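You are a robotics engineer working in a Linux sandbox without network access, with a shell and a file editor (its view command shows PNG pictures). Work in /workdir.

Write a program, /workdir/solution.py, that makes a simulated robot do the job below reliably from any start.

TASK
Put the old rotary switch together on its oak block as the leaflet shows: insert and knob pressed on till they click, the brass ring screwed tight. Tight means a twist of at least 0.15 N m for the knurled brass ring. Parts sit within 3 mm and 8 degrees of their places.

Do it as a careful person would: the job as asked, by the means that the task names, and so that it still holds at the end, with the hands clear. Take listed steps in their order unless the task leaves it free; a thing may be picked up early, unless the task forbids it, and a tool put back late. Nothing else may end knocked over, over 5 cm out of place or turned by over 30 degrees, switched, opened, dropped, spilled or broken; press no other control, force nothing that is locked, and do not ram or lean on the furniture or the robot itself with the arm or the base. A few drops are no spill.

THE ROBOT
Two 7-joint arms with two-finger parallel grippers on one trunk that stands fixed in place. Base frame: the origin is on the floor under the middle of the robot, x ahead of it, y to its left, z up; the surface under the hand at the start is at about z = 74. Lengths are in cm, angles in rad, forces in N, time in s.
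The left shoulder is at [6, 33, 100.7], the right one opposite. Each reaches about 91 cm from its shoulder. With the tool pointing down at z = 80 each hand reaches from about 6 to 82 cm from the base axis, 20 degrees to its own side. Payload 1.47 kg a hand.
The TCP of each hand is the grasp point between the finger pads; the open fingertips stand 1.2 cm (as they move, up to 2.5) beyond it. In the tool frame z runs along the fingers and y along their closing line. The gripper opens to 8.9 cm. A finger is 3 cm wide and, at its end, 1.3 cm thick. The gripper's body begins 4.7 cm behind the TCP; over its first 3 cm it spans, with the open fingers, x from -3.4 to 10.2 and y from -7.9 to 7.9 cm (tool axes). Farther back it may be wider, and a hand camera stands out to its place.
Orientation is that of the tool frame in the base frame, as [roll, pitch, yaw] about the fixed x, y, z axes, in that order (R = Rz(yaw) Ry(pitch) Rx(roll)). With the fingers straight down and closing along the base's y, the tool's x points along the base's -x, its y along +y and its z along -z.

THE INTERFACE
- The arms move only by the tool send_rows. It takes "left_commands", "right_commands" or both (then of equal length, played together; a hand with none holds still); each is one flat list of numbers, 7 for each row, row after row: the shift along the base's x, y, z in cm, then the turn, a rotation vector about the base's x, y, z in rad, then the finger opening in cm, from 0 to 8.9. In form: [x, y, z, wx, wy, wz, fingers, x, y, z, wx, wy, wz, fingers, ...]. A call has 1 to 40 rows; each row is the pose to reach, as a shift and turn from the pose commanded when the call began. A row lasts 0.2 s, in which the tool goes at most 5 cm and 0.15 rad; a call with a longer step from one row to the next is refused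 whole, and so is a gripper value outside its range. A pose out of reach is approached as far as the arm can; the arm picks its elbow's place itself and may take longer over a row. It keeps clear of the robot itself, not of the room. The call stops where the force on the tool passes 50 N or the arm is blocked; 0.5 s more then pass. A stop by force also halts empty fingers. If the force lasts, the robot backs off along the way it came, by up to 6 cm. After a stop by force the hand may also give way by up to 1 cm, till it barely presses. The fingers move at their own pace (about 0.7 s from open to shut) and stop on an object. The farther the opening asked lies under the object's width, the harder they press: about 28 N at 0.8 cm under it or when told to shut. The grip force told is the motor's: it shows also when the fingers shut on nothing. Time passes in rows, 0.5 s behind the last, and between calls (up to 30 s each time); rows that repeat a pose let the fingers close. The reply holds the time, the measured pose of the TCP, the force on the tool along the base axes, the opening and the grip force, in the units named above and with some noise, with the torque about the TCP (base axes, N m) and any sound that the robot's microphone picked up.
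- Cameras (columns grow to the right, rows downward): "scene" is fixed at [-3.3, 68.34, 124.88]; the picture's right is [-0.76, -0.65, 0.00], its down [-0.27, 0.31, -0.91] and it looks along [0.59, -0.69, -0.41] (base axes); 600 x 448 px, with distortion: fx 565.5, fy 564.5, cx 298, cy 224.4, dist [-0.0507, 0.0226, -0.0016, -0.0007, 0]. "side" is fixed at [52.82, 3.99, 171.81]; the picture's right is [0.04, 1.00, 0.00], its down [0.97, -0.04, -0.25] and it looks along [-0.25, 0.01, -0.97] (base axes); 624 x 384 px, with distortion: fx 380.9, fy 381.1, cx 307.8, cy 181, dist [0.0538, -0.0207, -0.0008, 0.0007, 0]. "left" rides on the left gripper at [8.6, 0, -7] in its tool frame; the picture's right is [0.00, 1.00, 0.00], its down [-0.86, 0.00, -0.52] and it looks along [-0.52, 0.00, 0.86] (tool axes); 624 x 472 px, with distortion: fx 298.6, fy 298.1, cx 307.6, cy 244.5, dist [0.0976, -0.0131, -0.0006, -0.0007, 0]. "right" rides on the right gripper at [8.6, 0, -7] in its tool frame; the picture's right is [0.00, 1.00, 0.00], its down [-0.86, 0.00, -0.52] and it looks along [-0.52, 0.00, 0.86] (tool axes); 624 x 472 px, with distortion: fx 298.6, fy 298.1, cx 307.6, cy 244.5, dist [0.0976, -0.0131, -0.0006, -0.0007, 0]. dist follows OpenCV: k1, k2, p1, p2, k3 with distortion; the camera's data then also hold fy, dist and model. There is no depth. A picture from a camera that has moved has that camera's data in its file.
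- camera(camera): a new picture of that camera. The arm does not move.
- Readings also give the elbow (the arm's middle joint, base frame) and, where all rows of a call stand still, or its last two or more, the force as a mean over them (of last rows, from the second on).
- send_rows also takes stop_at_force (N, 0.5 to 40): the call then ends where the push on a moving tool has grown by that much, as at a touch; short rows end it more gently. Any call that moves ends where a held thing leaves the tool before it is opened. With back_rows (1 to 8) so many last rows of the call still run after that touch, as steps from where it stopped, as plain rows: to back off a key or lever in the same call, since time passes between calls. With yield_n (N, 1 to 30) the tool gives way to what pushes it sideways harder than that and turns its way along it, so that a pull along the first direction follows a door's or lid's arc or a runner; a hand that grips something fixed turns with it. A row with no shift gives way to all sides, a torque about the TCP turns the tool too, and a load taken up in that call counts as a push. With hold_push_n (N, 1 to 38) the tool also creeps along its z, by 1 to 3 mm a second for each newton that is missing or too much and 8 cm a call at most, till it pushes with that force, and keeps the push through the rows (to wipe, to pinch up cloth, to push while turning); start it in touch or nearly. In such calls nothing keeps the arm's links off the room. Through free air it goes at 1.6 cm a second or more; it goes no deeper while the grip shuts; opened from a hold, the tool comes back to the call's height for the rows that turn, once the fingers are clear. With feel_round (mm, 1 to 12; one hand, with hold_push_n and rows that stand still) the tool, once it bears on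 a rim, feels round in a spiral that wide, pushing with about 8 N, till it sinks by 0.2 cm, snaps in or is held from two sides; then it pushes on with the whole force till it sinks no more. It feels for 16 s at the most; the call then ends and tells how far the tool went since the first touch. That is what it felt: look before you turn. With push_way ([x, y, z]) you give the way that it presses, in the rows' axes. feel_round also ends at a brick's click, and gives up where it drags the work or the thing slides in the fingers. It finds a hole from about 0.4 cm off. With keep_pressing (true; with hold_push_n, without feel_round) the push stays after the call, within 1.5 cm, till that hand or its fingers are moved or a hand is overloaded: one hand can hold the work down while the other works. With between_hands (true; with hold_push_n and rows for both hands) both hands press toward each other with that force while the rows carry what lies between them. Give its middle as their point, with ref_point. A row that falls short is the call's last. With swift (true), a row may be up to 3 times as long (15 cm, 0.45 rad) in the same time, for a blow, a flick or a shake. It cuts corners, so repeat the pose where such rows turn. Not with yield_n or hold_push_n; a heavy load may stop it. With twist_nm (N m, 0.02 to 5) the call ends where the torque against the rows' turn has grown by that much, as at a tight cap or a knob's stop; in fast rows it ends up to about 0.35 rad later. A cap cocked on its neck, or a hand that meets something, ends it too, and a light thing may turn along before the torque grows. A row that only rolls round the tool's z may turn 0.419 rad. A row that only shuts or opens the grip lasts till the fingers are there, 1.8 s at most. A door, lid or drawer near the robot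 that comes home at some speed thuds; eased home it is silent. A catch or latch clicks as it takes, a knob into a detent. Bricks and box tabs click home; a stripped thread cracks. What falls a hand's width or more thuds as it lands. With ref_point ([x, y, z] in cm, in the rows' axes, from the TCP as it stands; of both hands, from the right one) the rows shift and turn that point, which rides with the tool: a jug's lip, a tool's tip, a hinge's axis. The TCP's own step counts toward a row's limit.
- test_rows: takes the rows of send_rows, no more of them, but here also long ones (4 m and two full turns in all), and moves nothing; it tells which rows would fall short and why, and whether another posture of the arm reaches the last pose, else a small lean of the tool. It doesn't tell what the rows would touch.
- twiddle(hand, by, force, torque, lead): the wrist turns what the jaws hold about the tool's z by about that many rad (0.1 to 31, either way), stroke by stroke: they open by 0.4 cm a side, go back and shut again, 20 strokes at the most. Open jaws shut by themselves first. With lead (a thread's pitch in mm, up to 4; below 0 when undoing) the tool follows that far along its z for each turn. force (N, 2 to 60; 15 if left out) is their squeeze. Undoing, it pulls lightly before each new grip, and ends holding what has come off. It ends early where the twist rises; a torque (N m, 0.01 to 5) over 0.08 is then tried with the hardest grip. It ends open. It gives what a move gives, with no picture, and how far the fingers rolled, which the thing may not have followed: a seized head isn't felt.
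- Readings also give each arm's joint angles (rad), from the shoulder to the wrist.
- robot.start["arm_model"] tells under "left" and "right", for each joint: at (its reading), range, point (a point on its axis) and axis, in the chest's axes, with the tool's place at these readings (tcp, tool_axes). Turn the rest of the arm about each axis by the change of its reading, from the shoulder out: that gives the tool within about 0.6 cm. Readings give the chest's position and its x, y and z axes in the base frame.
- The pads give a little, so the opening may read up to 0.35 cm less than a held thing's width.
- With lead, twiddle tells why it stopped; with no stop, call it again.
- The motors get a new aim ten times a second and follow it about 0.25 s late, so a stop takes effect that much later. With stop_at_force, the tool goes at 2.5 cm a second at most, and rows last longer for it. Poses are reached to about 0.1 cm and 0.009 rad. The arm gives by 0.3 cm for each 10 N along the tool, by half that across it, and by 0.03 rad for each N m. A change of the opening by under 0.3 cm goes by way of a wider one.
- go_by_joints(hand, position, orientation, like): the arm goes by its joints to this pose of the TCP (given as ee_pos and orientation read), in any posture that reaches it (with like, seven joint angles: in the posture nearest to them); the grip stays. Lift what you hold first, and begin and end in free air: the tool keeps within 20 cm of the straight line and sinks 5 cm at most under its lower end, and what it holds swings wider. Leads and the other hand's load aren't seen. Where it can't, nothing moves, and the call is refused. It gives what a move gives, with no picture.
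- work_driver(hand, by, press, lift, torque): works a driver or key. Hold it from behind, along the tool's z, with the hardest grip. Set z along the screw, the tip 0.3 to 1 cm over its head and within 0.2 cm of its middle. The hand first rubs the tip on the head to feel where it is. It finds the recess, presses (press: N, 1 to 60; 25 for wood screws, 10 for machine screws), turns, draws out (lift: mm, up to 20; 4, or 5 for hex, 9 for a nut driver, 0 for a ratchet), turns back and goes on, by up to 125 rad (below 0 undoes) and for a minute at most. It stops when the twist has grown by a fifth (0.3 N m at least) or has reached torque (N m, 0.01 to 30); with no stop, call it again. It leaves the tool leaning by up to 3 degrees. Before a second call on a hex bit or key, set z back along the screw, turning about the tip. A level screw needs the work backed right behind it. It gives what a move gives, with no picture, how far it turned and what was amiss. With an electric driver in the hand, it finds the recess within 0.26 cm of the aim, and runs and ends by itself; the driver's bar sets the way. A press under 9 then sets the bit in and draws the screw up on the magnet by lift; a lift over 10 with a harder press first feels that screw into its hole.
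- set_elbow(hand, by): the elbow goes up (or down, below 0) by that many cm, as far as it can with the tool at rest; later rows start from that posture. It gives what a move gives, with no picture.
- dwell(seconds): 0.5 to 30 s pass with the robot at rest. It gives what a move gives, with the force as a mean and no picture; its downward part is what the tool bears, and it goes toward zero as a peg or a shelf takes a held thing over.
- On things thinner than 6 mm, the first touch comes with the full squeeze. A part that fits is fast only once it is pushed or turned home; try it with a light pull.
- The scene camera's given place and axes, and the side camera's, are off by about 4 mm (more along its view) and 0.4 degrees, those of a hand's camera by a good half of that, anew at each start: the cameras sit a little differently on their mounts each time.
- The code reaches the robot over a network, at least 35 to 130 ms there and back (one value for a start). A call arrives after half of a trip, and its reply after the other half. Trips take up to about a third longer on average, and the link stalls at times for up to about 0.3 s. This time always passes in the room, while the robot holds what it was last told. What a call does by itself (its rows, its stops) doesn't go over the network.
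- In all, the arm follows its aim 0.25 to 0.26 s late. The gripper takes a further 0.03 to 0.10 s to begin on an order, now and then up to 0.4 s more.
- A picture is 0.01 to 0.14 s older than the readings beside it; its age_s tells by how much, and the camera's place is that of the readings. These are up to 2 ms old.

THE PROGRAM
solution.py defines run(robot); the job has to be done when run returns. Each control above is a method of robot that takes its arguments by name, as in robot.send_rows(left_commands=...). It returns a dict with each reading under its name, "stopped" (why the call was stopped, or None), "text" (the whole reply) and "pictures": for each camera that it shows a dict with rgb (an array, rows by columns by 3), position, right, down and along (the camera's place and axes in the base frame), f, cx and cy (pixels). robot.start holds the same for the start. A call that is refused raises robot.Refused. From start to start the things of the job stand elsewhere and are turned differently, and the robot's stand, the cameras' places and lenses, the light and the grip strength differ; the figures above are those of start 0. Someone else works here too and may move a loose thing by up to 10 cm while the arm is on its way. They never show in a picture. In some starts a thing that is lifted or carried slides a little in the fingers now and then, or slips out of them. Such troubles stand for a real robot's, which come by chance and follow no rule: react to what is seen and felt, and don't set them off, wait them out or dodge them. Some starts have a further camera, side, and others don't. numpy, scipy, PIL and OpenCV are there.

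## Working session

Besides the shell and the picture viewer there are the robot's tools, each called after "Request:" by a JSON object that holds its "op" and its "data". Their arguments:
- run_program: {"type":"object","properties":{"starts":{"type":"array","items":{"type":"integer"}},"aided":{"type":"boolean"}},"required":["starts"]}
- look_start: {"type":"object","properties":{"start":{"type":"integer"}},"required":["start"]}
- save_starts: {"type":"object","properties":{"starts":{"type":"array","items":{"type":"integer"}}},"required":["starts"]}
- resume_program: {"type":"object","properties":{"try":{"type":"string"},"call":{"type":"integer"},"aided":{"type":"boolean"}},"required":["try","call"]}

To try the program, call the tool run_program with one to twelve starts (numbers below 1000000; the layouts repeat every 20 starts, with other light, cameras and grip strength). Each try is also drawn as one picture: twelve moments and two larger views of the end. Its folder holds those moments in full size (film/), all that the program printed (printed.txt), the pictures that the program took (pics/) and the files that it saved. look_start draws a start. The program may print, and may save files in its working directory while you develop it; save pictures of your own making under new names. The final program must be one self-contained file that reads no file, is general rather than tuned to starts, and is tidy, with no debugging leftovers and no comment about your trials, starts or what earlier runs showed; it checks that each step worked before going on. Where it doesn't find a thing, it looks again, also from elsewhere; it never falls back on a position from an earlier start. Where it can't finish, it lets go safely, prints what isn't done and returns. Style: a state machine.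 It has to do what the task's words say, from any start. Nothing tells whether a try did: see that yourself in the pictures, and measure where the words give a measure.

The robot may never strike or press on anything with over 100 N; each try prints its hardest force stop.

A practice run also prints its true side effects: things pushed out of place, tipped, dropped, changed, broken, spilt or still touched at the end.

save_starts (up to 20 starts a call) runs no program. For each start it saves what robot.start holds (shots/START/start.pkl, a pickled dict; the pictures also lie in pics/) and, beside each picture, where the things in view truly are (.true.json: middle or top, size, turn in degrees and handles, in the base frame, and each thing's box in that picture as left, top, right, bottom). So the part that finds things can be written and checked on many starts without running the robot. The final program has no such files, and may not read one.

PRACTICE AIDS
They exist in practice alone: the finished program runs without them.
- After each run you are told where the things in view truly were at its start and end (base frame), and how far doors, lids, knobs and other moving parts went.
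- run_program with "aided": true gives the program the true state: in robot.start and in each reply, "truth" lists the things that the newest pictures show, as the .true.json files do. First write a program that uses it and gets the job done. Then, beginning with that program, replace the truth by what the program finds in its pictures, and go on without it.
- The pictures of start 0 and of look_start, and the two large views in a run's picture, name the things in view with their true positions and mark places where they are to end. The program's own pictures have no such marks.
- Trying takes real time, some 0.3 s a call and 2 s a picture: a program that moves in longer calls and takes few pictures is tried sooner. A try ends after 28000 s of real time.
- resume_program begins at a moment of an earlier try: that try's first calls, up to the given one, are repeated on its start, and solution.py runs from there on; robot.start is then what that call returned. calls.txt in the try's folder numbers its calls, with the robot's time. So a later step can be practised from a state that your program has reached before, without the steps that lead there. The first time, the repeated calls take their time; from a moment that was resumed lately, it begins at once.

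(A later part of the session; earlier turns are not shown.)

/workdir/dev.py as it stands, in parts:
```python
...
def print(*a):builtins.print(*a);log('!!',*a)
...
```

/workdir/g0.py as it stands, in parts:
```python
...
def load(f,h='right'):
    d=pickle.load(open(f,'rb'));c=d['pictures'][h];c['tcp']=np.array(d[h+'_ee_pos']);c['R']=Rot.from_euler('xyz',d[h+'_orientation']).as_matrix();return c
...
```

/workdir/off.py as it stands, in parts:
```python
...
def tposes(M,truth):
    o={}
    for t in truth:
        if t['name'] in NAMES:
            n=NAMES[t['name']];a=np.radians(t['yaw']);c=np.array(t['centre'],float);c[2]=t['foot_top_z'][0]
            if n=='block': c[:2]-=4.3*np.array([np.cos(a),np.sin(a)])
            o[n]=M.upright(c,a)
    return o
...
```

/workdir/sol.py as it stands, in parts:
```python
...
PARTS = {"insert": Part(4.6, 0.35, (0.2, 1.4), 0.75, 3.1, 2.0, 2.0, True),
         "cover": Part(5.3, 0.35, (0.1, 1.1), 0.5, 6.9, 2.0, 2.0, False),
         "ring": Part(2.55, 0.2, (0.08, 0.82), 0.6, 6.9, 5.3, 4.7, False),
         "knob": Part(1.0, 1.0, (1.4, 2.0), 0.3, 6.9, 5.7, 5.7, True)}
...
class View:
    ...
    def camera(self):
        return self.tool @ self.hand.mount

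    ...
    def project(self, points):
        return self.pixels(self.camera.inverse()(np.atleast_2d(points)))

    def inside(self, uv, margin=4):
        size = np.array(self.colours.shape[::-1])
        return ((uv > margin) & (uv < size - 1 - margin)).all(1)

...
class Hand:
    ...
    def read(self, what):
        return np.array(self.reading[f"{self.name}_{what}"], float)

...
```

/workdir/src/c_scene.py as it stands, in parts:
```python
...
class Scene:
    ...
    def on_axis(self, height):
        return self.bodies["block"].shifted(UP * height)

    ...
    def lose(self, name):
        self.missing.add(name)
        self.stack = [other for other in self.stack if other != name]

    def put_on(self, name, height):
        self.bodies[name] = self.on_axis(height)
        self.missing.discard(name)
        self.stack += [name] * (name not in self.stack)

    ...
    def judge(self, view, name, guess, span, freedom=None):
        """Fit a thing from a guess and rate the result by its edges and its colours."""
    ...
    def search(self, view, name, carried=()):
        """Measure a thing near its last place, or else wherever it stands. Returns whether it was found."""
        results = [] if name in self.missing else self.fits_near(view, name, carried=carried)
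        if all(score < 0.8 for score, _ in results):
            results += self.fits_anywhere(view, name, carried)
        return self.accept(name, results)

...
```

```bash
cd /workdir && grep -n -v -E "swing<travel|LOOK|FIT search_anyhow" runs/072_start421/log.txt | sed -n 20,110p | cut -c1-270
```

```text
44:  [44] r grip<grasp [40.0, 0.09, 86.98] y-86 F[-0.3, -1.2, 0.2] Tz0.0 o6.59 g0 E[13, -27, 129] j-0.9 block=[38.74, -1.92, 74.0]/-29/0 insert=[38.7, 8.3, 74.0]/-94/0 
47:  SEE search insert True [0.98] <[38.73, 8.3, 74.0] 86.0>  err=[0.03, 0.0, -0.0]/0
48:  [48] r move<grasp [38.74, 8.16, 83.0] y-21 F[0.0, 0.6, 0.5] Tz0.01 o6.59 g0 E[16, -21, 126] j-1.9 block=[38.74, -1.92, 74.0]/-29/0 insert=[38.7, 8.3, 74.0]/-94/0 
50:  SEE search insert True [0.99] <[38.74, 8.32, 74.0] 85.8>  err=[0.04, 0.02, 0.0]/-0
51:  [52] r move<grasp [38.8, 8.27, 76.48] y-21 F[-1.0, 0.3, 1.0] Tz-0.02 o6.59 g0 E[18, -19, 124] j-1.9 block=[38.74, -1.92, 74.0]/-29/0 insert=[38.7, 8.3, 74.0]/-94/0 inhand=[0.1, -0.0, 2.48] 
53:  SEE follow insert True [0.88] <[38.78, 8.36, 74.0] 85.9>  err=[0.08, 0.06, 0.0]/-0
54:  [54] r grip<grasp [38.8, 8.26, 76.5] y-21 F[-0.8, 0.1, 0.0] Tz0.03 o4.54 g28 E[18, -19, 124] j-1.9 block=[38.74, -1.92, 74.0]/-29/0 insert=[38.7, 8.3, 74.0]/-94/0 inhand=[0.11, 0.0, 2.5] 
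55:  [56] r move<rise [38.8, 8.24, 78.06] y-21 F[-1.0, 1.0, -0.9] Tz-0.01 o4.54 g28 E[18, -19, 125] j-1.9 block=[38.74, -1.92, 74.0]/-29/0 insert=[38.7, 8.3, 75.6]/-94/0 inhand=[0.11, 0.02, 2.46] 
56:  [57] r move<rise [38.66, 8.46, 86.02] y-21 F[-0.1, 0.3, -0.9] Tz0.0 o4.54 g28 E[15, -22, 127] j-1.8 block=[38.74, -1.92, 74.0]/-29/0 insert=[38.6, 8.5, 83.5]/-94/0 inhand=[0.07, 0.02, 2.52] 
57:== LOCATE insert clicks 0 turns 0.00
58:== ALIGN insert clicks 0 turns 0.00
61:  [63] r move<travel [38.58, -1.9, 85.7] y-136 F[-0.3, -0.3, -0.4] Tz-0.03 o4.54 g28 E[11, -28, 129] j-0.0 block=[38.74, -1.92, 74.0]/-29/0 insert=[38.6, -1.8, 83.2]/151/0 inhand=[0.09, -0.06, 2.5] 
62:  [64] r move<align [38.8, -1.84, 82.57] y-136 F[0.0, -0.2, -0.8] Tz0.03 o4.54 g28 E[13, -26, 129] j-0.0 block=[38.74, -1.92, 74.0]/-29/0 insert=[38.8, -1.8, 80.1]/151/0 inhand=[0.03, -0.03, 2.47] 
64:  FIT measure_held insert 0.87 <[38.88, -1.84, 80.09] -29.1>
65:  FIT measure_held insert 0.55 <[38.85, -1.82, 79.6] -25.9>
66:  FIT measure_held insert 0.53 <[38.86, -1.83, 79.39] -26.9>
67:  FIT measure_held insert 0.57 <[38.84, -1.81, 78.85] -26.5>
68:  HELD <[0.06, 0.06, 2.48] -106.6>
69:  SEE search block True [0.96] <[38.73, -1.93, 74.0] -28.6>  err=[-0.01, -0.01, -0.0]/0
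70:  [66] r move<align [38.63, -1.88, 80.02] y-135 F[-0.3, 0.7, -1.0] Tz0.01 o4.54 g28 E[14, -25, 128] j-0.0 block=[38.74, -1.92, 74.0]/-29/0 insert=[38.7, -1.8, 77.5]/152/0 inhand=[0.1, -0.02, 2.52] 
72:  FIT measure_held insert 0.86 <[38.73, -1.88, 77.54] -28.5>
73:  FIT measure_held insert 0.56 <[38.71, -1.87, 77.04] -25.2>
74:  FIT measure_held insert 0.55 <[38.72, -1.87, 76.86] -27.4>
75:  FIT measure_held insert 0.52 <[38.71, -1.86, 76.31] -25.0>
76:  HELD <[0.06, 0.06, 2.48] -106.8>
77:  SEE search block True [0.95] <[38.73, -1.96, 74.0] -28.7>  err=[-0.0, -0.04, -0.0]/0
78:  [68] r move<align [38.67, -1.92, 80.0] y-135 F[-0.7, 0.0, -0.7] Tz-0.01 o4.54 g28 E[14, -25, 128] j-0.0 block=[38.74, -1.92, 74.0]/-29/0 insert=[38.7, -1.9, 77.5]/152/0 inhand=[0.03, -0.0, 2.5] 
79:DROP insert axis
80:  [69] r grip<_s [38.66, -1.89, 79.99] y-135 F[-0.2, -0.5, -0.4] Tz0.01 o6.57 g0 E[14, -25, 128] j-0.0 block=[38.74, -1.92, 74.0]/-29/0 insert=[38.7, -1.9, 76.1]/151/0 inhand=[0.02, 0.06, 3.89] 
81:  [70] r grip<_s [38.66, -1.89, 79.99] y-135 F[0.0, 0.0, -0.5] Tz0.03 o7.08 g0 E[14, -25, 128] j-0.0 block=[38.74, -1.92, 74.0]/-29/0 insert=[38.7, -1.9, 76.1]/151/0 inhand=[0.02, 0.06, 3.89] 
82:  [72] r _s<<module> [38.66, -1.89, 79.99] y-135 F[-0.3, 0.0, -0.7] Tz-0.01 o7.08 g0 E[14, -25, 128] j-0.0 block=[38.74, -1.92, 74.0]/-29/0 insert=[38.7, -1.9, 76.1]/151/0 inhand=[0.02, 0.06, 3.89] 
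83:!! insert: dropped on purpose
84:== RECOVER insert clicks 0 turns 0.00
85:  [74] r grip<back_off [38.66, -1.89, 79.99] y-135 F[0.0, 0.4, -1.0] Tz-0.01 o8.57 g0 E[14, -25, 128] j-0.0 block=[38.74, -1.92, 74.0]/-29/0 insert=[38.7, -1.9, 76.1]/151/0 inhand=[0.02, 0.06, 3.89] 
86:  [75] r move<rise [38.55, -1.88, 87.11] y-135 F[0.4, 0.6, 0.1] Tz-0.02 o8.57 g0 E[11, -28, 129] j-0.0 block=[38.74, -1.92, 74.0]/-29/0 insert=[38.7, -1.9, 76.1]/151/0 
87:== LOCATE insert clicks 0 turns 0.00
91:  [81] r grip<look_round [24.94, -3.35, 104.46] y7 F[-0.1, 0.8, 0.6] Tz0.0 o8.89 g0 E[-7, -32, 127] j-2.6 block=[38.74, -1.92, 74.0]/-29/0 insert=[38.7, -1.9, 76.1]/151/0 
100:  [97] r move<travel [44.03, -3.93, 85.54] y154 F[-0.6, 0.5, 0.3] Tz-0.01 o8.89 g0 E[17, -26, 128] j0.9 block=[38.74, -1.92, 74.0]/-29/0 insert=[38.7, -1.9, 76.1]/151/0 
102:  [98] r move<rise [44.04, -3.94, 86.11] y154 F[-0.3, -0.1, 0.4] Tz-0.01 o8.89 g0 E[16, -26, 128] j0.9 block=[38.74, -1.92, 74.0]/-29/0 insert=[38.7, -1.9, 76.1]/151/0 
115:  SEE search_anyhow insert True [0.98, 0.91] <[38.64, -1.89, 76.17] 151.2>  err=[-0.06, 0.01, 0.07]/0
116:  SEE review ring True [0.97, 0.96, 0.94] <[29.99, -0.05, 74.0] -15.5>  err=[-0.01, -0.05, 0.0]/-86
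117:== GRASP insert clicks 0 turns 0.00
118:  [108] r grip<grasp [40.01, 0.08, 86.33] y-86 F[0.3, 0.2, -0.5] Tz0.01 o6.56 g0 E[13, -26, 129] j-0.9 block=[38.74, -1.92, 74.0]/-29/0 insert=[38.7, -1.9, 76.1]/151/0 
122:  SEE search insert True [0.9] <[38.63, -1.92, 76.17] 151.1>  err=[-0.07, -0.02, 0.07]/0
123:  [115] r move<grasp [38.53, -1.98, 82.95] y96 F[-1.7, 0.5, 0.3] Tz-0.01 o6.56 g0 E[13, -26, 129] j2.2 block=[38.74, -1.92, 74.0]/-29/0 insert=[38.7, -1.9, 76.1]/151/0 inhand=[-0.08, -0.17, 6.85] 
125:  SEE search insert True [0.9] <[38.61, -1.92, 76.17] 151.1>  err=[-0.09, -0.02, 0.07]/0
126:  [118] r move<grasp [38.6, -1.87, 78.83] y95 F[0.0, -0.6, -0.2] Tz-0.01 o6.56 g0 E[14, -24, 128] j2.2 block=[38.74, -1.92, 74.0]/-29/0 insert=[38.7, -1.9, 76.1]/151/0 inhand=[0.03, -0.09, 2.73] 
128:  SEE follow insert True [0.91] <[38.58, -1.93, 76.17] 151.3>  err=[-0.12, -0.03, 0.07]/0
129:  [120] r grip<grasp [38.6, -1.87, 78.85] y95 F[0.7, 0.6, 0.3] Tz-0.01 o4.54 g28 E[14, -24, 128] j2.2 block=[38.64, -1.92, 74.0]/-29/0 insert=[38.6, -1.9, 76.1]/151/0 inhand=[0.02, 0.01, 2.75] 
130:  [122] r move<rise [38.73, -2.0, 80.37] y95 F[-0.6, 0.1, -0.3] Tz-0.02 o3.1 g0 E[14, -25, 128] j2.2 block=[38.6, -1.98, 74.0]/-28/0 insert=[38.6, -2.0, 76.1]/152/0 inhand=[-0.02, 0.14, 4.27] 
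131:  [123] r move<rise [38.92, -1.91, 80.7] y95 F[0.2, 0.3, 2.4] Tz-0.02 o3.1 g0 E[14, -25, 128] j2.2 block=[38.6, -1.98, 74.0]/-28/0 insert=[38.6, -2.0, 76.0]/152/0 inhand=[0.07, 0.36, 4.7] | heard: snap stopped in row 1 (right hand): the held thing left the tool
132:!! insert: stopped in row 1 (right hand): the held thing left the tool; the commanded pose is now the measured one
133:== RECOVER insert clicks 1 turns 0.00
134:  [124] r grip<back_off [38.72, -2.0, 80.34] y95 F[0.7, 0.8, -0.5] Tz0.0 o4.56 g0 E[14, -25, 128] j2.2 block=[38.6, -1.98, 74.0]/-28/0 insert=[38.6, -2.0, 76.0]/152/0 inhand=[-0.02, 0.12, 4.34] 
135:  [126] r move<rise [38.86, -2.14, 86.91] y95 F[-0.7, -0.1, 0.0] Tz-0.01 o4.56 g0 E[12, -28, 129] j2.2 block=[38.6, -1.98, 74.0]/-28/0 insert=[38.6, -2.0, 76.0]/152/0 
136:== LOCATE insert clicks 1 turns 0.00
141:  [136] r grip<look_round [25.12, -3.36, 104.46] y7 F[0.0, -0.7, 0.0] Tz0.0 o8.86 g0 E[-7, -32, 127] j-2.6 block=[38.6, -1.98, 74.0]/-28/0 insert=[38.6, -2.0, 76.0]/152/0 
150:  [151] r move<travel [43.69, -3.92, 85.53] y154 F[-0.4, 0.4, 0.9] Tz0.06 o8.86 g0 E[17, -26, 128] j0.9 block=[38.6, -1.98, 74.0]/-28/0 insert=[38.6, -2.0, 76.0]/152/0 
152:  [153] r move<rise [43.64, -3.94, 86.03] y154 F[-0.2, 0.8, 0.1] Tz0.04 o8.86 g0 E[17, -26, 128] j0.9 block=[38.6, -1.98, 74.0]/-28/0 insert=[38.6, -2.0, 76.0]/152/0 
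165:  SEE search_anyhow insert True [0.98, 0.91] <[38.63, -1.99, 76.07] 151.7>  err=[0.03, 0.01, 0.07]/-0
166:  SEE review ring True [0.97, 0.95, 0.92] <[30.02, -0.07, 74.0] -0.4>  err=[0.02, -0.07, 0.0]/-71
167:== GRASP insert clicks 1 turns 0.00
168:  [162] r grip<grasp [39.66, 0.16, 86.31] y-85 F[-0.5, 0.5, -1.3] Tz-0.01 o6.6 g0 E[13, -26, 129] j-0.9 block=[38.6, -1.98, 74.0]/-28/0 insert=[38.6, -2.0, 76.0]/152/0 
172:  SEE search insert True [0.9] <[38.58, -2.0, 76.07] 151.5>  err=[-0.02, -0.0, 0.07]/-0
173:  [169] r move<grasp [38.48, -1.99, 83.15] y96 F[0.6, -0.3, 0.3] Tz-0.01 o6.6 g0 E[13, -26, 129] j2.2 block=[38.6, -1.98, 74.0]/-28/0 insert=[38.6, -2.0, 76.0]/152/0 
175:  SEE search insert True [0.91] <[38.56, -1.99, 76.07] 151.6>  err=[-0.04, 0.01, 0.07]/-0
176:  [172] r move<grasp [38.53, -1.96, 78.73] y96 F[0.1, -0.2, 0.4] Tz0.03 o6.6 g0 E[14, -24, 128] j2.2 block=[38.6, -1.98, 74.0]/-28/0 insert=[38.6, -2.0, 76.0]/152/0 inhand=[0.05, -0.06, 2.73] 
178:  SEE follow insert True [0.9] <[38.54, -2.03, 76.07] 151.7>  err=[-0.06, -0.03, 0.07]/-0
179:  [174] r grip<grasp [38.55, -1.96, 78.77] y96 F[0.1, -0.3, 1.3] Tz-0.01 o4.57 g27 E[14, -24, 128] j2.2 block=[38.6, -1.98, 74.0]/-28/0 insert=[38.6, -2.0, 76.0]/152/0 inhand=[0.05, -0.04, 2.77] 
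180:  [176] r move<rise [38.58, -2.0, 80.23] y96 F[0.1, -0.1, -2.2] Tz0.03 o4.57 g28 E[14, -25, 128] j2.2 block=[38.6, -2.08, 75.4]/-28/0 insert=[38.6, -2.1, 77.5]/152/0 inhand=[0.1, -0.01, 2.73] 
181:  [180] r move<lift [38.56, -1.98, 78.76] y96 F[0.0, 1.0, 0.3] Tz0.04 o4.57 g28 E[14, -24, 128] j2.2 block=[38.6, -2.08, 74.0]/-28/0 insert=[38.6, -2.0, 76.0]/152/0 inhand=[0.02, -0.03, 2.76] 
182:!! insert: the insert is fast on the switch
183:== RECOVER insert clicks 1 turns 0.00
184:  [181] r grip<back_off [38.57, -2.01, 78.63] y96 F[-0.9, 0.5, 0.4] Tz0.0 o6.07 g0 E[14, -24, 128] j2.2 block=[38.6, -2.08, 74.0]/-28/0 insert=[38.6, -2.0, 76.0]/152/0 inhand=[-0.01, -0.03, 2.63] 
185:  [182] r move<rise [38.61, -2.02, 87.11] y96 F[0.2, -0.4, -0.2] Tz0.03 o6.07 g0 E[11, -28, 130] j2.2 block=[38.6, -2.08, 74.0]/-28/0 insert=[38.6, -2.0, 76.0]/152/0 
186:== LOCATE insert clicks 1 turns 0.00
187:== INSPECT insert clicks 1 turns 0.00
189:  SEE search block True [0.9] <[38.58, -2.03, 74.0] -28.3>  err=[-0.02, 0.05, -0.0]/-0
190:  SEE search_stack insert True [0.9, 0.9, 0.9] <[38.56, -2.05, 76.06] 151.8>  err=[-0.04, -0.05, 0.06]/-0
191:== LOCATE cover clicks 1 turns 0.00
192:== GRASP cover clicks 1 turns 0.00
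193:  [186] r grip<grasp [38.6, -2.01, 87.09] y96 F[0.6, -0.4, 0.2] Tz0.0 o7.27 g0 E[11, -28, 130] j2.2 block=[38.6, -2.08, 74.0]/-28/0 cover=[41.9, -17.8, 74.0]/-92/0 
197:  SEE search cover True [0.91, 0.43] <[41.93, -17.88, 74.0] 26.6>  err=[0.03, -0.08, -0.0]/-61
198:  [190] r move<grasp [41.86, -17.91, 82.96] y96 F[-0.2, 0.6, 0.1] Tz0.03 o7.27 g0 E[10, -32, 130] j1.9 block=[38.6, -2.08, 74.0]/-28/0 cover=[41.9, -17.8, 74.0]/-92/0 
200:  SEE search cover True [0.91] <[41.87, -17.87, 74.0] 28.9>  err=[-0.03, -0.07, -0.0]/-59
201:  [194] r move<grasp [41.82, -17.76, 76.45] y96 F[0.4, -0.3, -0.6] Tz0.01 o7.27 g0 E[15, -30, 129] j1.9 block=[38.6, -2.08, 74.0]/-28/0 cover=[41.9, -17.8, 74.0]/-92/0 inhand=[0.04, -0.07, 2.45] 
202:  [196] r move<settle [41.83, -17.87, 76.54] y96 F[0.0, 0.5, 0.9] Tz0.0 o7.27 g0 E[15, -30, 129] j1.9 block=[38.6, -2.08, 74.0]/-28/0 cover=[41.9, -17.8, 74.0]/-92/0 inhand=[-0.07, -0.07, 2.54] 
204:  SEE follow cover True [0.73] <[41.87, -17.86, 74.0] 26.0>  err=[-0.03, -0.06, 0.0]/-62
205:  [198] r grip<grasp [41.88, -17.85, 76.53] y96 F[-0.5, 0.8, -0.3] Tz0.0 o5.37 g28 E[15, -30, 129] j1.9 block=[38.6, -2.08, 74.0]/-28/0 cover=[41.9, -17.8, 74.0]/-92/0 inhand=[-0.06, -0.02, 2.53] 
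206:  [199] r move<rise [41.95, -17.95, 78.1] y96 F[0.3, 0.2, -0.1] Tz0.01 o5.37 g28 E[14, -30, 129] j1.9 block=[38.6, -2.08, 74.0]/-28/0 cover=[41.9, -17.9, 75.6]/-92/0 inhand=[-0.06, 0.05, 2.5] 
207:  [201] r move<rise [41.88, -17.95, 86.05] y96 F[0.1, -0.6, -0.9] Tz0.01 o5.37 g28 E[8, -32, 130] j1.9 block=[38.6, -2.08, 74.0]/-28/0 cover=[41.9, -17.9, 83.5]/-92/0 inhand=[-0.06, -0.02, 2.55] 
```

```bash
cd /workdir && for r in 420 421 422 423 424 425 426 427; do echo "--- $r"; python - <<E
import re
L=open('runs/072_start$r/log.txt').read().split('\n');t=0
for i,l in enumerate(L):
    m=re.match(r'\s+\[(\d+)\]',l)
    if m:t=int(m[1])
    if l.startswith('DROP'):
        t0=t;nm=l.split()[1];pos=None
        for l2 in L[i+1:]:
            m=re.match(r'\s+\[(\d+)\]',l2)
            if m:
                t=int(m[1]);q=re.search(nm+r'=(\[.*?\]/\S+)',l2)
                if q:pos=q[1]
            if l2.startswith('== GRASP') or l2.startswith('== CALIB'):print(nm,'found after',t-t0,pos);break
E
done; grep -n -B12 -A3 "no way there" runs/072_start420/log.txt | cut -c1-200 | head -70
```

```text
--- 420
insert found after 43 [35.2, 10.8, 76.1]/-88/0
cover found after 41 [35.2, 10.9, 76.0]/-79/0
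ring found after 136 [35.2, 10.9, 79.3]/112/0
knob found after 594 [35.4, 10.7, 79.9]/-93/0
--- 421
insert found after 34 [38.7, -1.9, 76.1]/151/0
cover found after 37 [38.6, -2.0, 76.0]/-77/0
ring found after 101 [38.6, -2.0, 79.3]/74/0
knob found after 56 [38.6, -1.7, 79.9]/144/0
--- 422
insert found after 28 [49.9, 1.6, 76.1]/-112/0
cover found after 26 [50.1, 1.6, 76.0]/107/0
ring found after 71 [50.0, 1.6, 79.3]/80/0
knob found after 551 [49.2, -0.4, 79.9]/-107/0
--- 423
insert found after 25 [47.3, -6.1, 76.1]/-13/0
cover found after 24 [47.2, -6.2, 76.0]/3/0
ring found after 113 [47.2, -6.2, 79.3]/-63/0
knob found after 363 [47.2, -5.5, 79.9]/160/0
--- 424
insert found after 39 [52.5, -10.7, 76.1]/-80/0
cover found after 38 [52.5, -10.8, 76.0]/-69/1
ring found after 186 [52.5, -10.7, 78.7]/-90/180
knob found after 493 [52.9, -10.9, 79.9]/-88/0
--- 425
insert found after 33 [31.0, -2.1, 76.1]/97/0
cover found after 37 [31.0, -2.0, 76.0]/6/0
ring found after 92 [31.0, -2.1, 79.3]/-71/0
knob found after 148 [31.1, -2.1, 79.9]/-89/0
--- 426
insert found after 31 [41.4, -10.6, 76.1]/100/0
cover found after 31 [41.3, -10.6, 76.0]/72/0
ring found after 212 [41.3, -10.6, 79.3]/5/0
knob found after 576 [41.2, -11.0, 79.9]/93/0
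--- 427
insert found after 32 [45.8, -12.9, 76.1]/-115/0
cover found after 32 [45.8, -13.0, 76.0]/-3/0
ring found after 57 [45.8, -13.0, 79.3]/-6/0
knob found after 475 [45.6, -12.9, 79.9]/65/0
762-  [818] r move<travel [37.99, 18.23, 85.32] y174 F[-0.8, 0.2, -0.7] Tz-0.01 o8.89 g0 E[19, -15, 121] j0.9 block=[35.35, 10.7, 74.0]/-92/0 knob=[35.4, 10.7, 79.9]/-93/0 
763-  LOOK v120 look_round<find
764-  [820] r move<rise [37.99, 18.23, 86.02] y174 F[-0.2, -0.1, 0.3] Tz0.0 o8.89 g0 E[19, -15, 121] j0.9 block=[35.35, 10.7, 74.0]/-92/0 knob=[35.4, 10.7, 79.9]/-93/0 
765-  [821] r swing<travel [35.13, 19.94, 86.24] y-146 F[-0.3, 0.1, -0.4] Tz0.04 o8.89 g0 E[16, -16, 122] j0.5 block=[35.35, 10.7, 74.0]/-92/0 knob=[35.4, 10.7, 79.9]/-93/0 
766-  LOOK v121 look_round<find
767-  [824] r swing<travel [32.43, 20.76, 86.19] y-66 F[-0.3, 0.4, -0.1] Tz0.01 o8.89 g0 E[15, -16, 123] j-0.9 block=[35.35, 10.7, 74.0]/-92/0 knob=[35.4, 10.7, 79.9]/-93/0 
768-  LOOK v122 look_round<find
769-  SEE search_anyhow knob False []  
770-  [825] r grip<look_round [32.44, 20.77, 86.19] y-66 F[0.4, 0.4, 0.9] Tz0.02 o8.89 g0 E[15, -16, 123] j-0.9 block=[35.35, 10.7, 74.0]/-92/0 knob=[35.4, 10.7, 79.9]/-93/0 
771-  [828] r swing<travel [29.46, 10.54, 86.2] y-103 F[-0.5, -0.5, -1.3] Tz0.01 o8.89 g0 E[11, -24, 129] j-0.3 block=[35.35, 10.7, 74.0]/-92/0 knob=[35.4, 10.7, 79.9]/-93/0 
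772-  [829] r swing<travel [26.55, 0.29, 86.21] y-142 F[-0.1, 0.1, -0.3] Tz0.02 o8.89 g0 E[4, -32, 130] j0.4 block=[35.35, 10.7, 74.0]/-92/0 knob=[35.4, 10.7, 79.9]/-93/0 
773-  [831] r swing<travel [23.64, -9.8, 86.24] y177 F[-0.2, 0.1, 0.0] Tz0.02 o8.89 g0 E[-17, -31, 119] j0.5 block=[35.35, 10.7, 74.0]/-92/0 knob=[35.4, 10.7, 79.9]/-93/0 
774:!! knob: it found no way there; nothing moved
775-== RECOVER knob clicks 1 turns 6.25
776-  [832] r grip<back_off [23.63, -9.81, 86.25] y177 F[1.0, -1.1, -0.5] Tz0.01 o8.89 g0 E[-17, -31, 119] j0.5 block=[35.35, 10.7, 74.0]/-92/0 knob=[35.4, 10.7, 79.9]/-93/0 
777-  [833] r move<rise [23.64, -9.86, 87.02] y177 F[-0.4, 1.4, 0.3] Tz0.0 o8.89 g0 E[-17, -31, 119] j0.5 block=[35.35, 10.7, 74.0]/-92/0 knob=[35.4, 10.7, 79.9]/-93/0 
--
805-  [871] r move<rise [44.54, 9.3, 86.01] y163 F[0.1, -0.8, -0.2] Tz0.01 o8.89 g0 E[20, -20, 123] j0.9 block=[35.35, 10.7, 74.0]/-92/0 knob=[35.4, 10.7, 79.9]/-93/0 
806-  [873] r swing<travel [41.97, 11.55, 86.21] y-156 F[-0.3, 0.8, 0.8] Tz-0.03 o8.89 g0 E[18, -20, 125] j0.5 block=[35.35, 10.7, 74.0]/-92/0 knob=[35.4, 10.7, 79.9]/-93/0 
807-  LOOK v128 look_round<find
808-  [875] r swing<travel [39.51, 12.73, 86.2] y-76 F[0.0, 0.2, 1.0] Tz-0.01 o8.89 g0 E[16, -19, 125] j-0.9 block=[35.35, 10.7, 74.0]/-92/0 knob=[35.4, 10.7, 79.9]/-93/0 
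809-  LOOK v129 look_round<find
810-  SEE search_anyhow knob False []  
811-  [876] r grip<look_round [39.49, 12.77, 86.19] y-76 F[0.9, -0.1, 0.3] Tz0.02 o8.89 g0 E[16, -19, 125] j-0.9 block=[35.35, 10.7, 74.0]/-92/0 knob=[35.4, 10.7, 79.9]/-93/0 
812-  [879] r swing<travel [34.72, 5.65, 86.2] y-124 F[-0.4, 0.0, -0.4] Tz0.02 o8.89 g0 E[12, -25, 129] j-0.0 block=[35.35, 10.7, 74.0]/-92/0 knob=[35.4, 10.7, 79.9]/-93/0 
813-  [881] r swing<travel [29.92, -1.66, 86.18] y-173 F[0.8, -0.3, 0.0] Tz-0.01 o8.89 g0 E[7, -31, 130] j0.8 block=[35.35, 10.7, 74.0]/-92/0 knob=[35.4, 10.7, 79.9]/-93/0 
814-  [882] r swing<travel [25.23, -8.8, 86.15] y139 F[1.1, -0.9, -0.2] Tz-0.02 o8.89 g0 E[-5, -32, 129] j1.3 block=[35.35, 10.7, 74.0]/-92/0 knob=[35.4, 10.7, 79.9]/-93/0 
815-  [884] r swing<travel [20.41, -16.01, 86.21] y89 F[-0.6, -0.4, -0.5] Tz-0.01 o8.89 g0 E[-19, -31, 116] j1.8 block=[35.35, 10.7, 74.0]/-92/0 knob=[35.4, 10.7, 79.9]/-93/0 
816-  LOOK v130 look_round<find
817:!! knob: it found no way there; nothing moved
818-== RECOVER knob clicks 1 turns 6.25
819-  [886] r grip<back_off [20.45, -15.97, 86.21] y90 F[-1.5, 0.0, 0.0] Tz-0.02 o8.89 g0 E[-19, -31, 117] j1.8 block=[35.35, 10.7, 74.0]/-92/0 knob=[35.4, 10.7, 79.9]/-93/0 
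820-  [887] r move<rise [20.43, -16.0, 87.07] y90 F[0.5, -0.2, 0.3] Tz-0.01 o8.89 g0 E[-19, -31, 116] j1.8 block=[35.35, 10.7, 74.0]/-92/0 knob=[35.4, 10.7, 79.9]/-93/0 
--
848-  [926] r move<rise [44.55, 9.28, 86.0] y163 F[0.7, -0.5, 0.6] Tz0.01 o8.89 g0 E[20, -20, 123] j0.9 block=[35.35, 10.7, 74.0]/-92/0 knob=[35.4, 10.7, 79.9]/-93/0 
849-  [927] r swing<travel [42.05, 11.53, 86.16] y-157 F[1.0, 0.9, 0.1] Tz-0.01 o8.89 g0 E[17, -20, 124] j0.5 block=[35.35, 10.7, 74.0]/-92/0 knob=[35.4, 10.7, 79.9]/-93/0 
850-  LOOK v136 look_round<find
851-  [930] r swing<travel [39.54, 12.8, 86.16] y-76 F[-0.8, 0.3, -0.5] Tz0.04 o8.89 g0 E[16, -19, 125] j-0.9 block=[35.35, 10.7, 74.0]/-92/0 knob=[35.4, 10.7, 79.9]/-93/0 
852-  LOOK v137 look_round<find
853-  SEE search_anyhow knob False []  
854-  [931] r grip<look_round [39.54, 12.8, 86.16] y-76 F[-0.4, -0.4, -0.1] Tz0.03 o8.89 g0 E[16, -19, 125] j-0.9 block=[35.35, 10.7, 74.0]/-92/0 knob=[35.4, 10.7, 79.9]/-93/0 
855-  [934] r swing<travel [34.75, 5.52, 86.23] y-124 F[0.7, 0.2, 0.3] Tz-0.02 o8.89 g0 E[12, -25, 129] j-0.1 block=[35.35, 10.7, 74.0]/-92/0 knob=[35.4, 10.7, 79.9]/-93/0 
856-  [935] r swing<travel [29.96, -1.68, 86.14] y-172 F[0.0, 0.0, -0.2] Tz0.0 o8.89 g0 E[8, -31, 130] j0.8 block=[35.35, 10.7, 74.0]/-92/0 knob=[35.4, 10.7, 79.9]/-93/0 
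857-  [937] r swing<travel [25.22, -8.89, 86.16] y139 F[0.0, 0.4, -0.5] Tz-0.03 o8.89 g0 E[-5, -32, 128] j1.3 block=[35.35, 10.7, 74.0]/-92/0 knob=[35.4, 10.7, 79.9]/-93/0 
858-  [938] r swing<travel [20.39, -16.14, 86.18] y90 F[-1.0, 0.3, -0.6] Tz0.02 o8.89 g0 E[-19, -31, 116] j1.8 block=[35.35, 10.7, 74.0]/-92/0 knob=[35.4, 10.7, 79.9]/-93/0 
859-  LOOK v138 look_round<find
860:!! knob: it found no way there; nothing moved
861-== RECOVER knob clicks 1 turns 6.25
862-  [940] r grip<back_off [20.43, -16.11, 86.19] y90 F[-0.4, -0.2, 0.6] Tz0.02 o8.89 g0 E[-19, -31, 116] j1.8 block=[35.35, 10.7, 74.0]/-92/0 knob=[35.4, 10.7, 79.9]/-93/0 
863-  [941] r move<rise [20.4, -16.16, 87.05] y90 F[-0.3, 0.6, 0.3] Tz0.02 o8.89 g0 E[-20, -31, 116] j1.8 block=[35.35, 10.7, 74.0]/-92/0 knob=[35.4, 10.7, 79.9]/-93/0 
```

```bash
cd /workdir && cat > t29.py <<'E'
import sys,glob,re,pickle,numpy as np,sol as M,vv,off,collections
from multiprocessing import Pool
def one(f):
    run,tag=f.split('/')[1],int(f[-7:-4])
    d=pickle.load(open(f,'rb'))
    if not(d['who'].startswith('look_round') or 'inspect' in d['who']) or d['step'] not in M.PARTS or 'block' not in d['bodies'] or not d['truth']:return
    v,S=vv.load(run,tag);name=d['step'];T=off.tposes(M,d['truth'])
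    if 'block' not in T:return
    uv=v.project(T['block'].p+4*M.UP)
    if not v.inside(uv,60)[0] or np.linalg.norm(v.camera.p-T['block'].p)>30:return
    S.lose(name)
    if not S.search(v,'block'):return
    out=[]
    order=list(M.PARTS)
    for n in order[order.index(name):][:2]:
        on=n in T and np.linalg.norm((T[n].p-T['block'].p)[:2])<0.5
        if n!=name:
            if not out[0][1]:break
            S.put_on(name,M.PARTS[name].rest);S.lose(n)
        hs=np.linspace(M.PARTS[n].seat,M.PARTS[n].entry,5)
        s,b=max((S.judge(v,n,{n:S.on_axis(h)},0.4,M.STACKED) for h in hs),key=lambda r:r[0])
        out.append((n,bool(on),round(s,2),round(b[n].p[2]-T[n].p[2],2) if on else None))
    return out
if __name__=='__main__':
    R=collections.defaultdict(list)
    for o in Pool(8).map(one,sorted(glob.glob('runs/072_*/v*.pkl'))):
        for n,on,s,e in o or []:R[n,on].append((s,e))
    for k in sorted(R):
        s=np.array([a for a,_ in R[k]]);print(k,len(s),np.round(np.percentile(s,[0,10,50,90,100]),2),np.round(np.percentile([e for _,e in R[k]],[0,10,50,90,100]),2) if k[1] else '')
E
OMP_NUM_THREADS=1 OPENBLAS_NUM_THREADS=1 timeout 550 python t29.py
```

```text
(no output)
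```

```bash
cd /workdir && ls runs/072_start420 | head; ls runs/072_*/v*.pkl | wc -l; python - <<'E'
import pickle,glob,collections
c=collections.Counter()
for f in sorted(glob.glob('runs/072_start421/v*.pkl')):
    d=pickle.load(open(f,'rb'));c[d['who'],d['step'],bool(d['truth'])]+=1
print(c)
E
nproc; ps aux | grep t29 | head -3
```

```text
calls.txt
film
film.png
log.txt
pics
printed.txt
solution.py
v000.pkl
v001.pkl
v002.pkl
1394
Counter({('look_round<find', 'insert', True): 10, ('look_round<find', 'knob', True): 10, ('grip_ring<screw', 'screw', True): 9, ('find<locate', 'ring', True): 8, ('sight<grasp', 'insert', True): 6, ('look_round<calibrate', 'insert', True): 5, ('look_round<find', 'cover', True): 5, ('look_round<find', 'ring', True): 5, ('survey<<module>', 'insert', True): 4, ('sight<grasp', 'ring', True): 4, ('sight<grasp', 'knob', True): 4, ('align<<module>', 'knob', True): 4, ('grasp<_g', 'insert', True): 3, ('align<<module>', 'insert', True): 2, ('find<locate', 'insert', True): 2, ('sight<grasp', 'cover', True): 2, ('align<<module>', 'cover', True): 2, ('grasp<_g', 'ring', True): 2, ('align<<module>', 'ring', True): 2, ('sight<grip_ring', 'screw', True): 2, ('sight<release_ring', 'screw', True): 2, ('grasp<_g', 'knob', True): 2, ('find<locate', 'knob', True): 2, ('sight<inspect', 'insert', True): 1, ('grasp<_g', 'cover', True): 1, ('find<locate', 'cover', True): 1, ('sight<inspect', 'cover', True): 1, ('sight<inspect', 'ring', True): 1, ('grip_ring<tighten', 'screw', True): 1, ('grip_ring<prove', 'screw', True): 1, ('sight<inspect', 'knob', True): 1, ('sight<press_on', 'check', True): 1})
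2
agent     8964  0.0  0.0   4320  2652 ?        S    00:17   0:00 grep t29
```

```bash
cd /workdir && python - <<'E'
s=open('t29.py').read()
s=s.replace("for o in Pool(8).map(one,sorted(glob.glob('runs/072_*/v*.pkl'))):","import time;t0=time.time();F=sorted(glob.glob('runs/072_*/v*.pkl'));np.random.default_rng(0).shuffle(F)\n    for f in F:\n        if time.time()-t0>400:break\n        o=one(f)")
open('t29.py','w').write(s)
E
OMP_NUM_THREADS=1 OPENBLAS_NUM_THREADS=1 timeout 550 python t29.py; echo rc $?
```

```text
('cover', True) 10 [0.85 0.85 0.88 0.91 0.96] [-0.09 -0.02  0.    0.06  0.07]
('insert', False) 6 [0.14 0.15 0.16 0.16 0.17] 
('knob', False) 11 [0.17 0.18 0.18 0.35 0.35] 
('knob', True) 76 [0.   0.1  0.98 1.   1.  ] [-0.2  -0.12 -0.03  0.01  0.06]
('ring', False) 12 [0.33 0.34 0.38 0.42 0.44] 
('ring', True) 11 [0.52 0.89 0.97 1.   1.  ] [0.02 0.04 0.05 0.15 0.17]
rc 0
```

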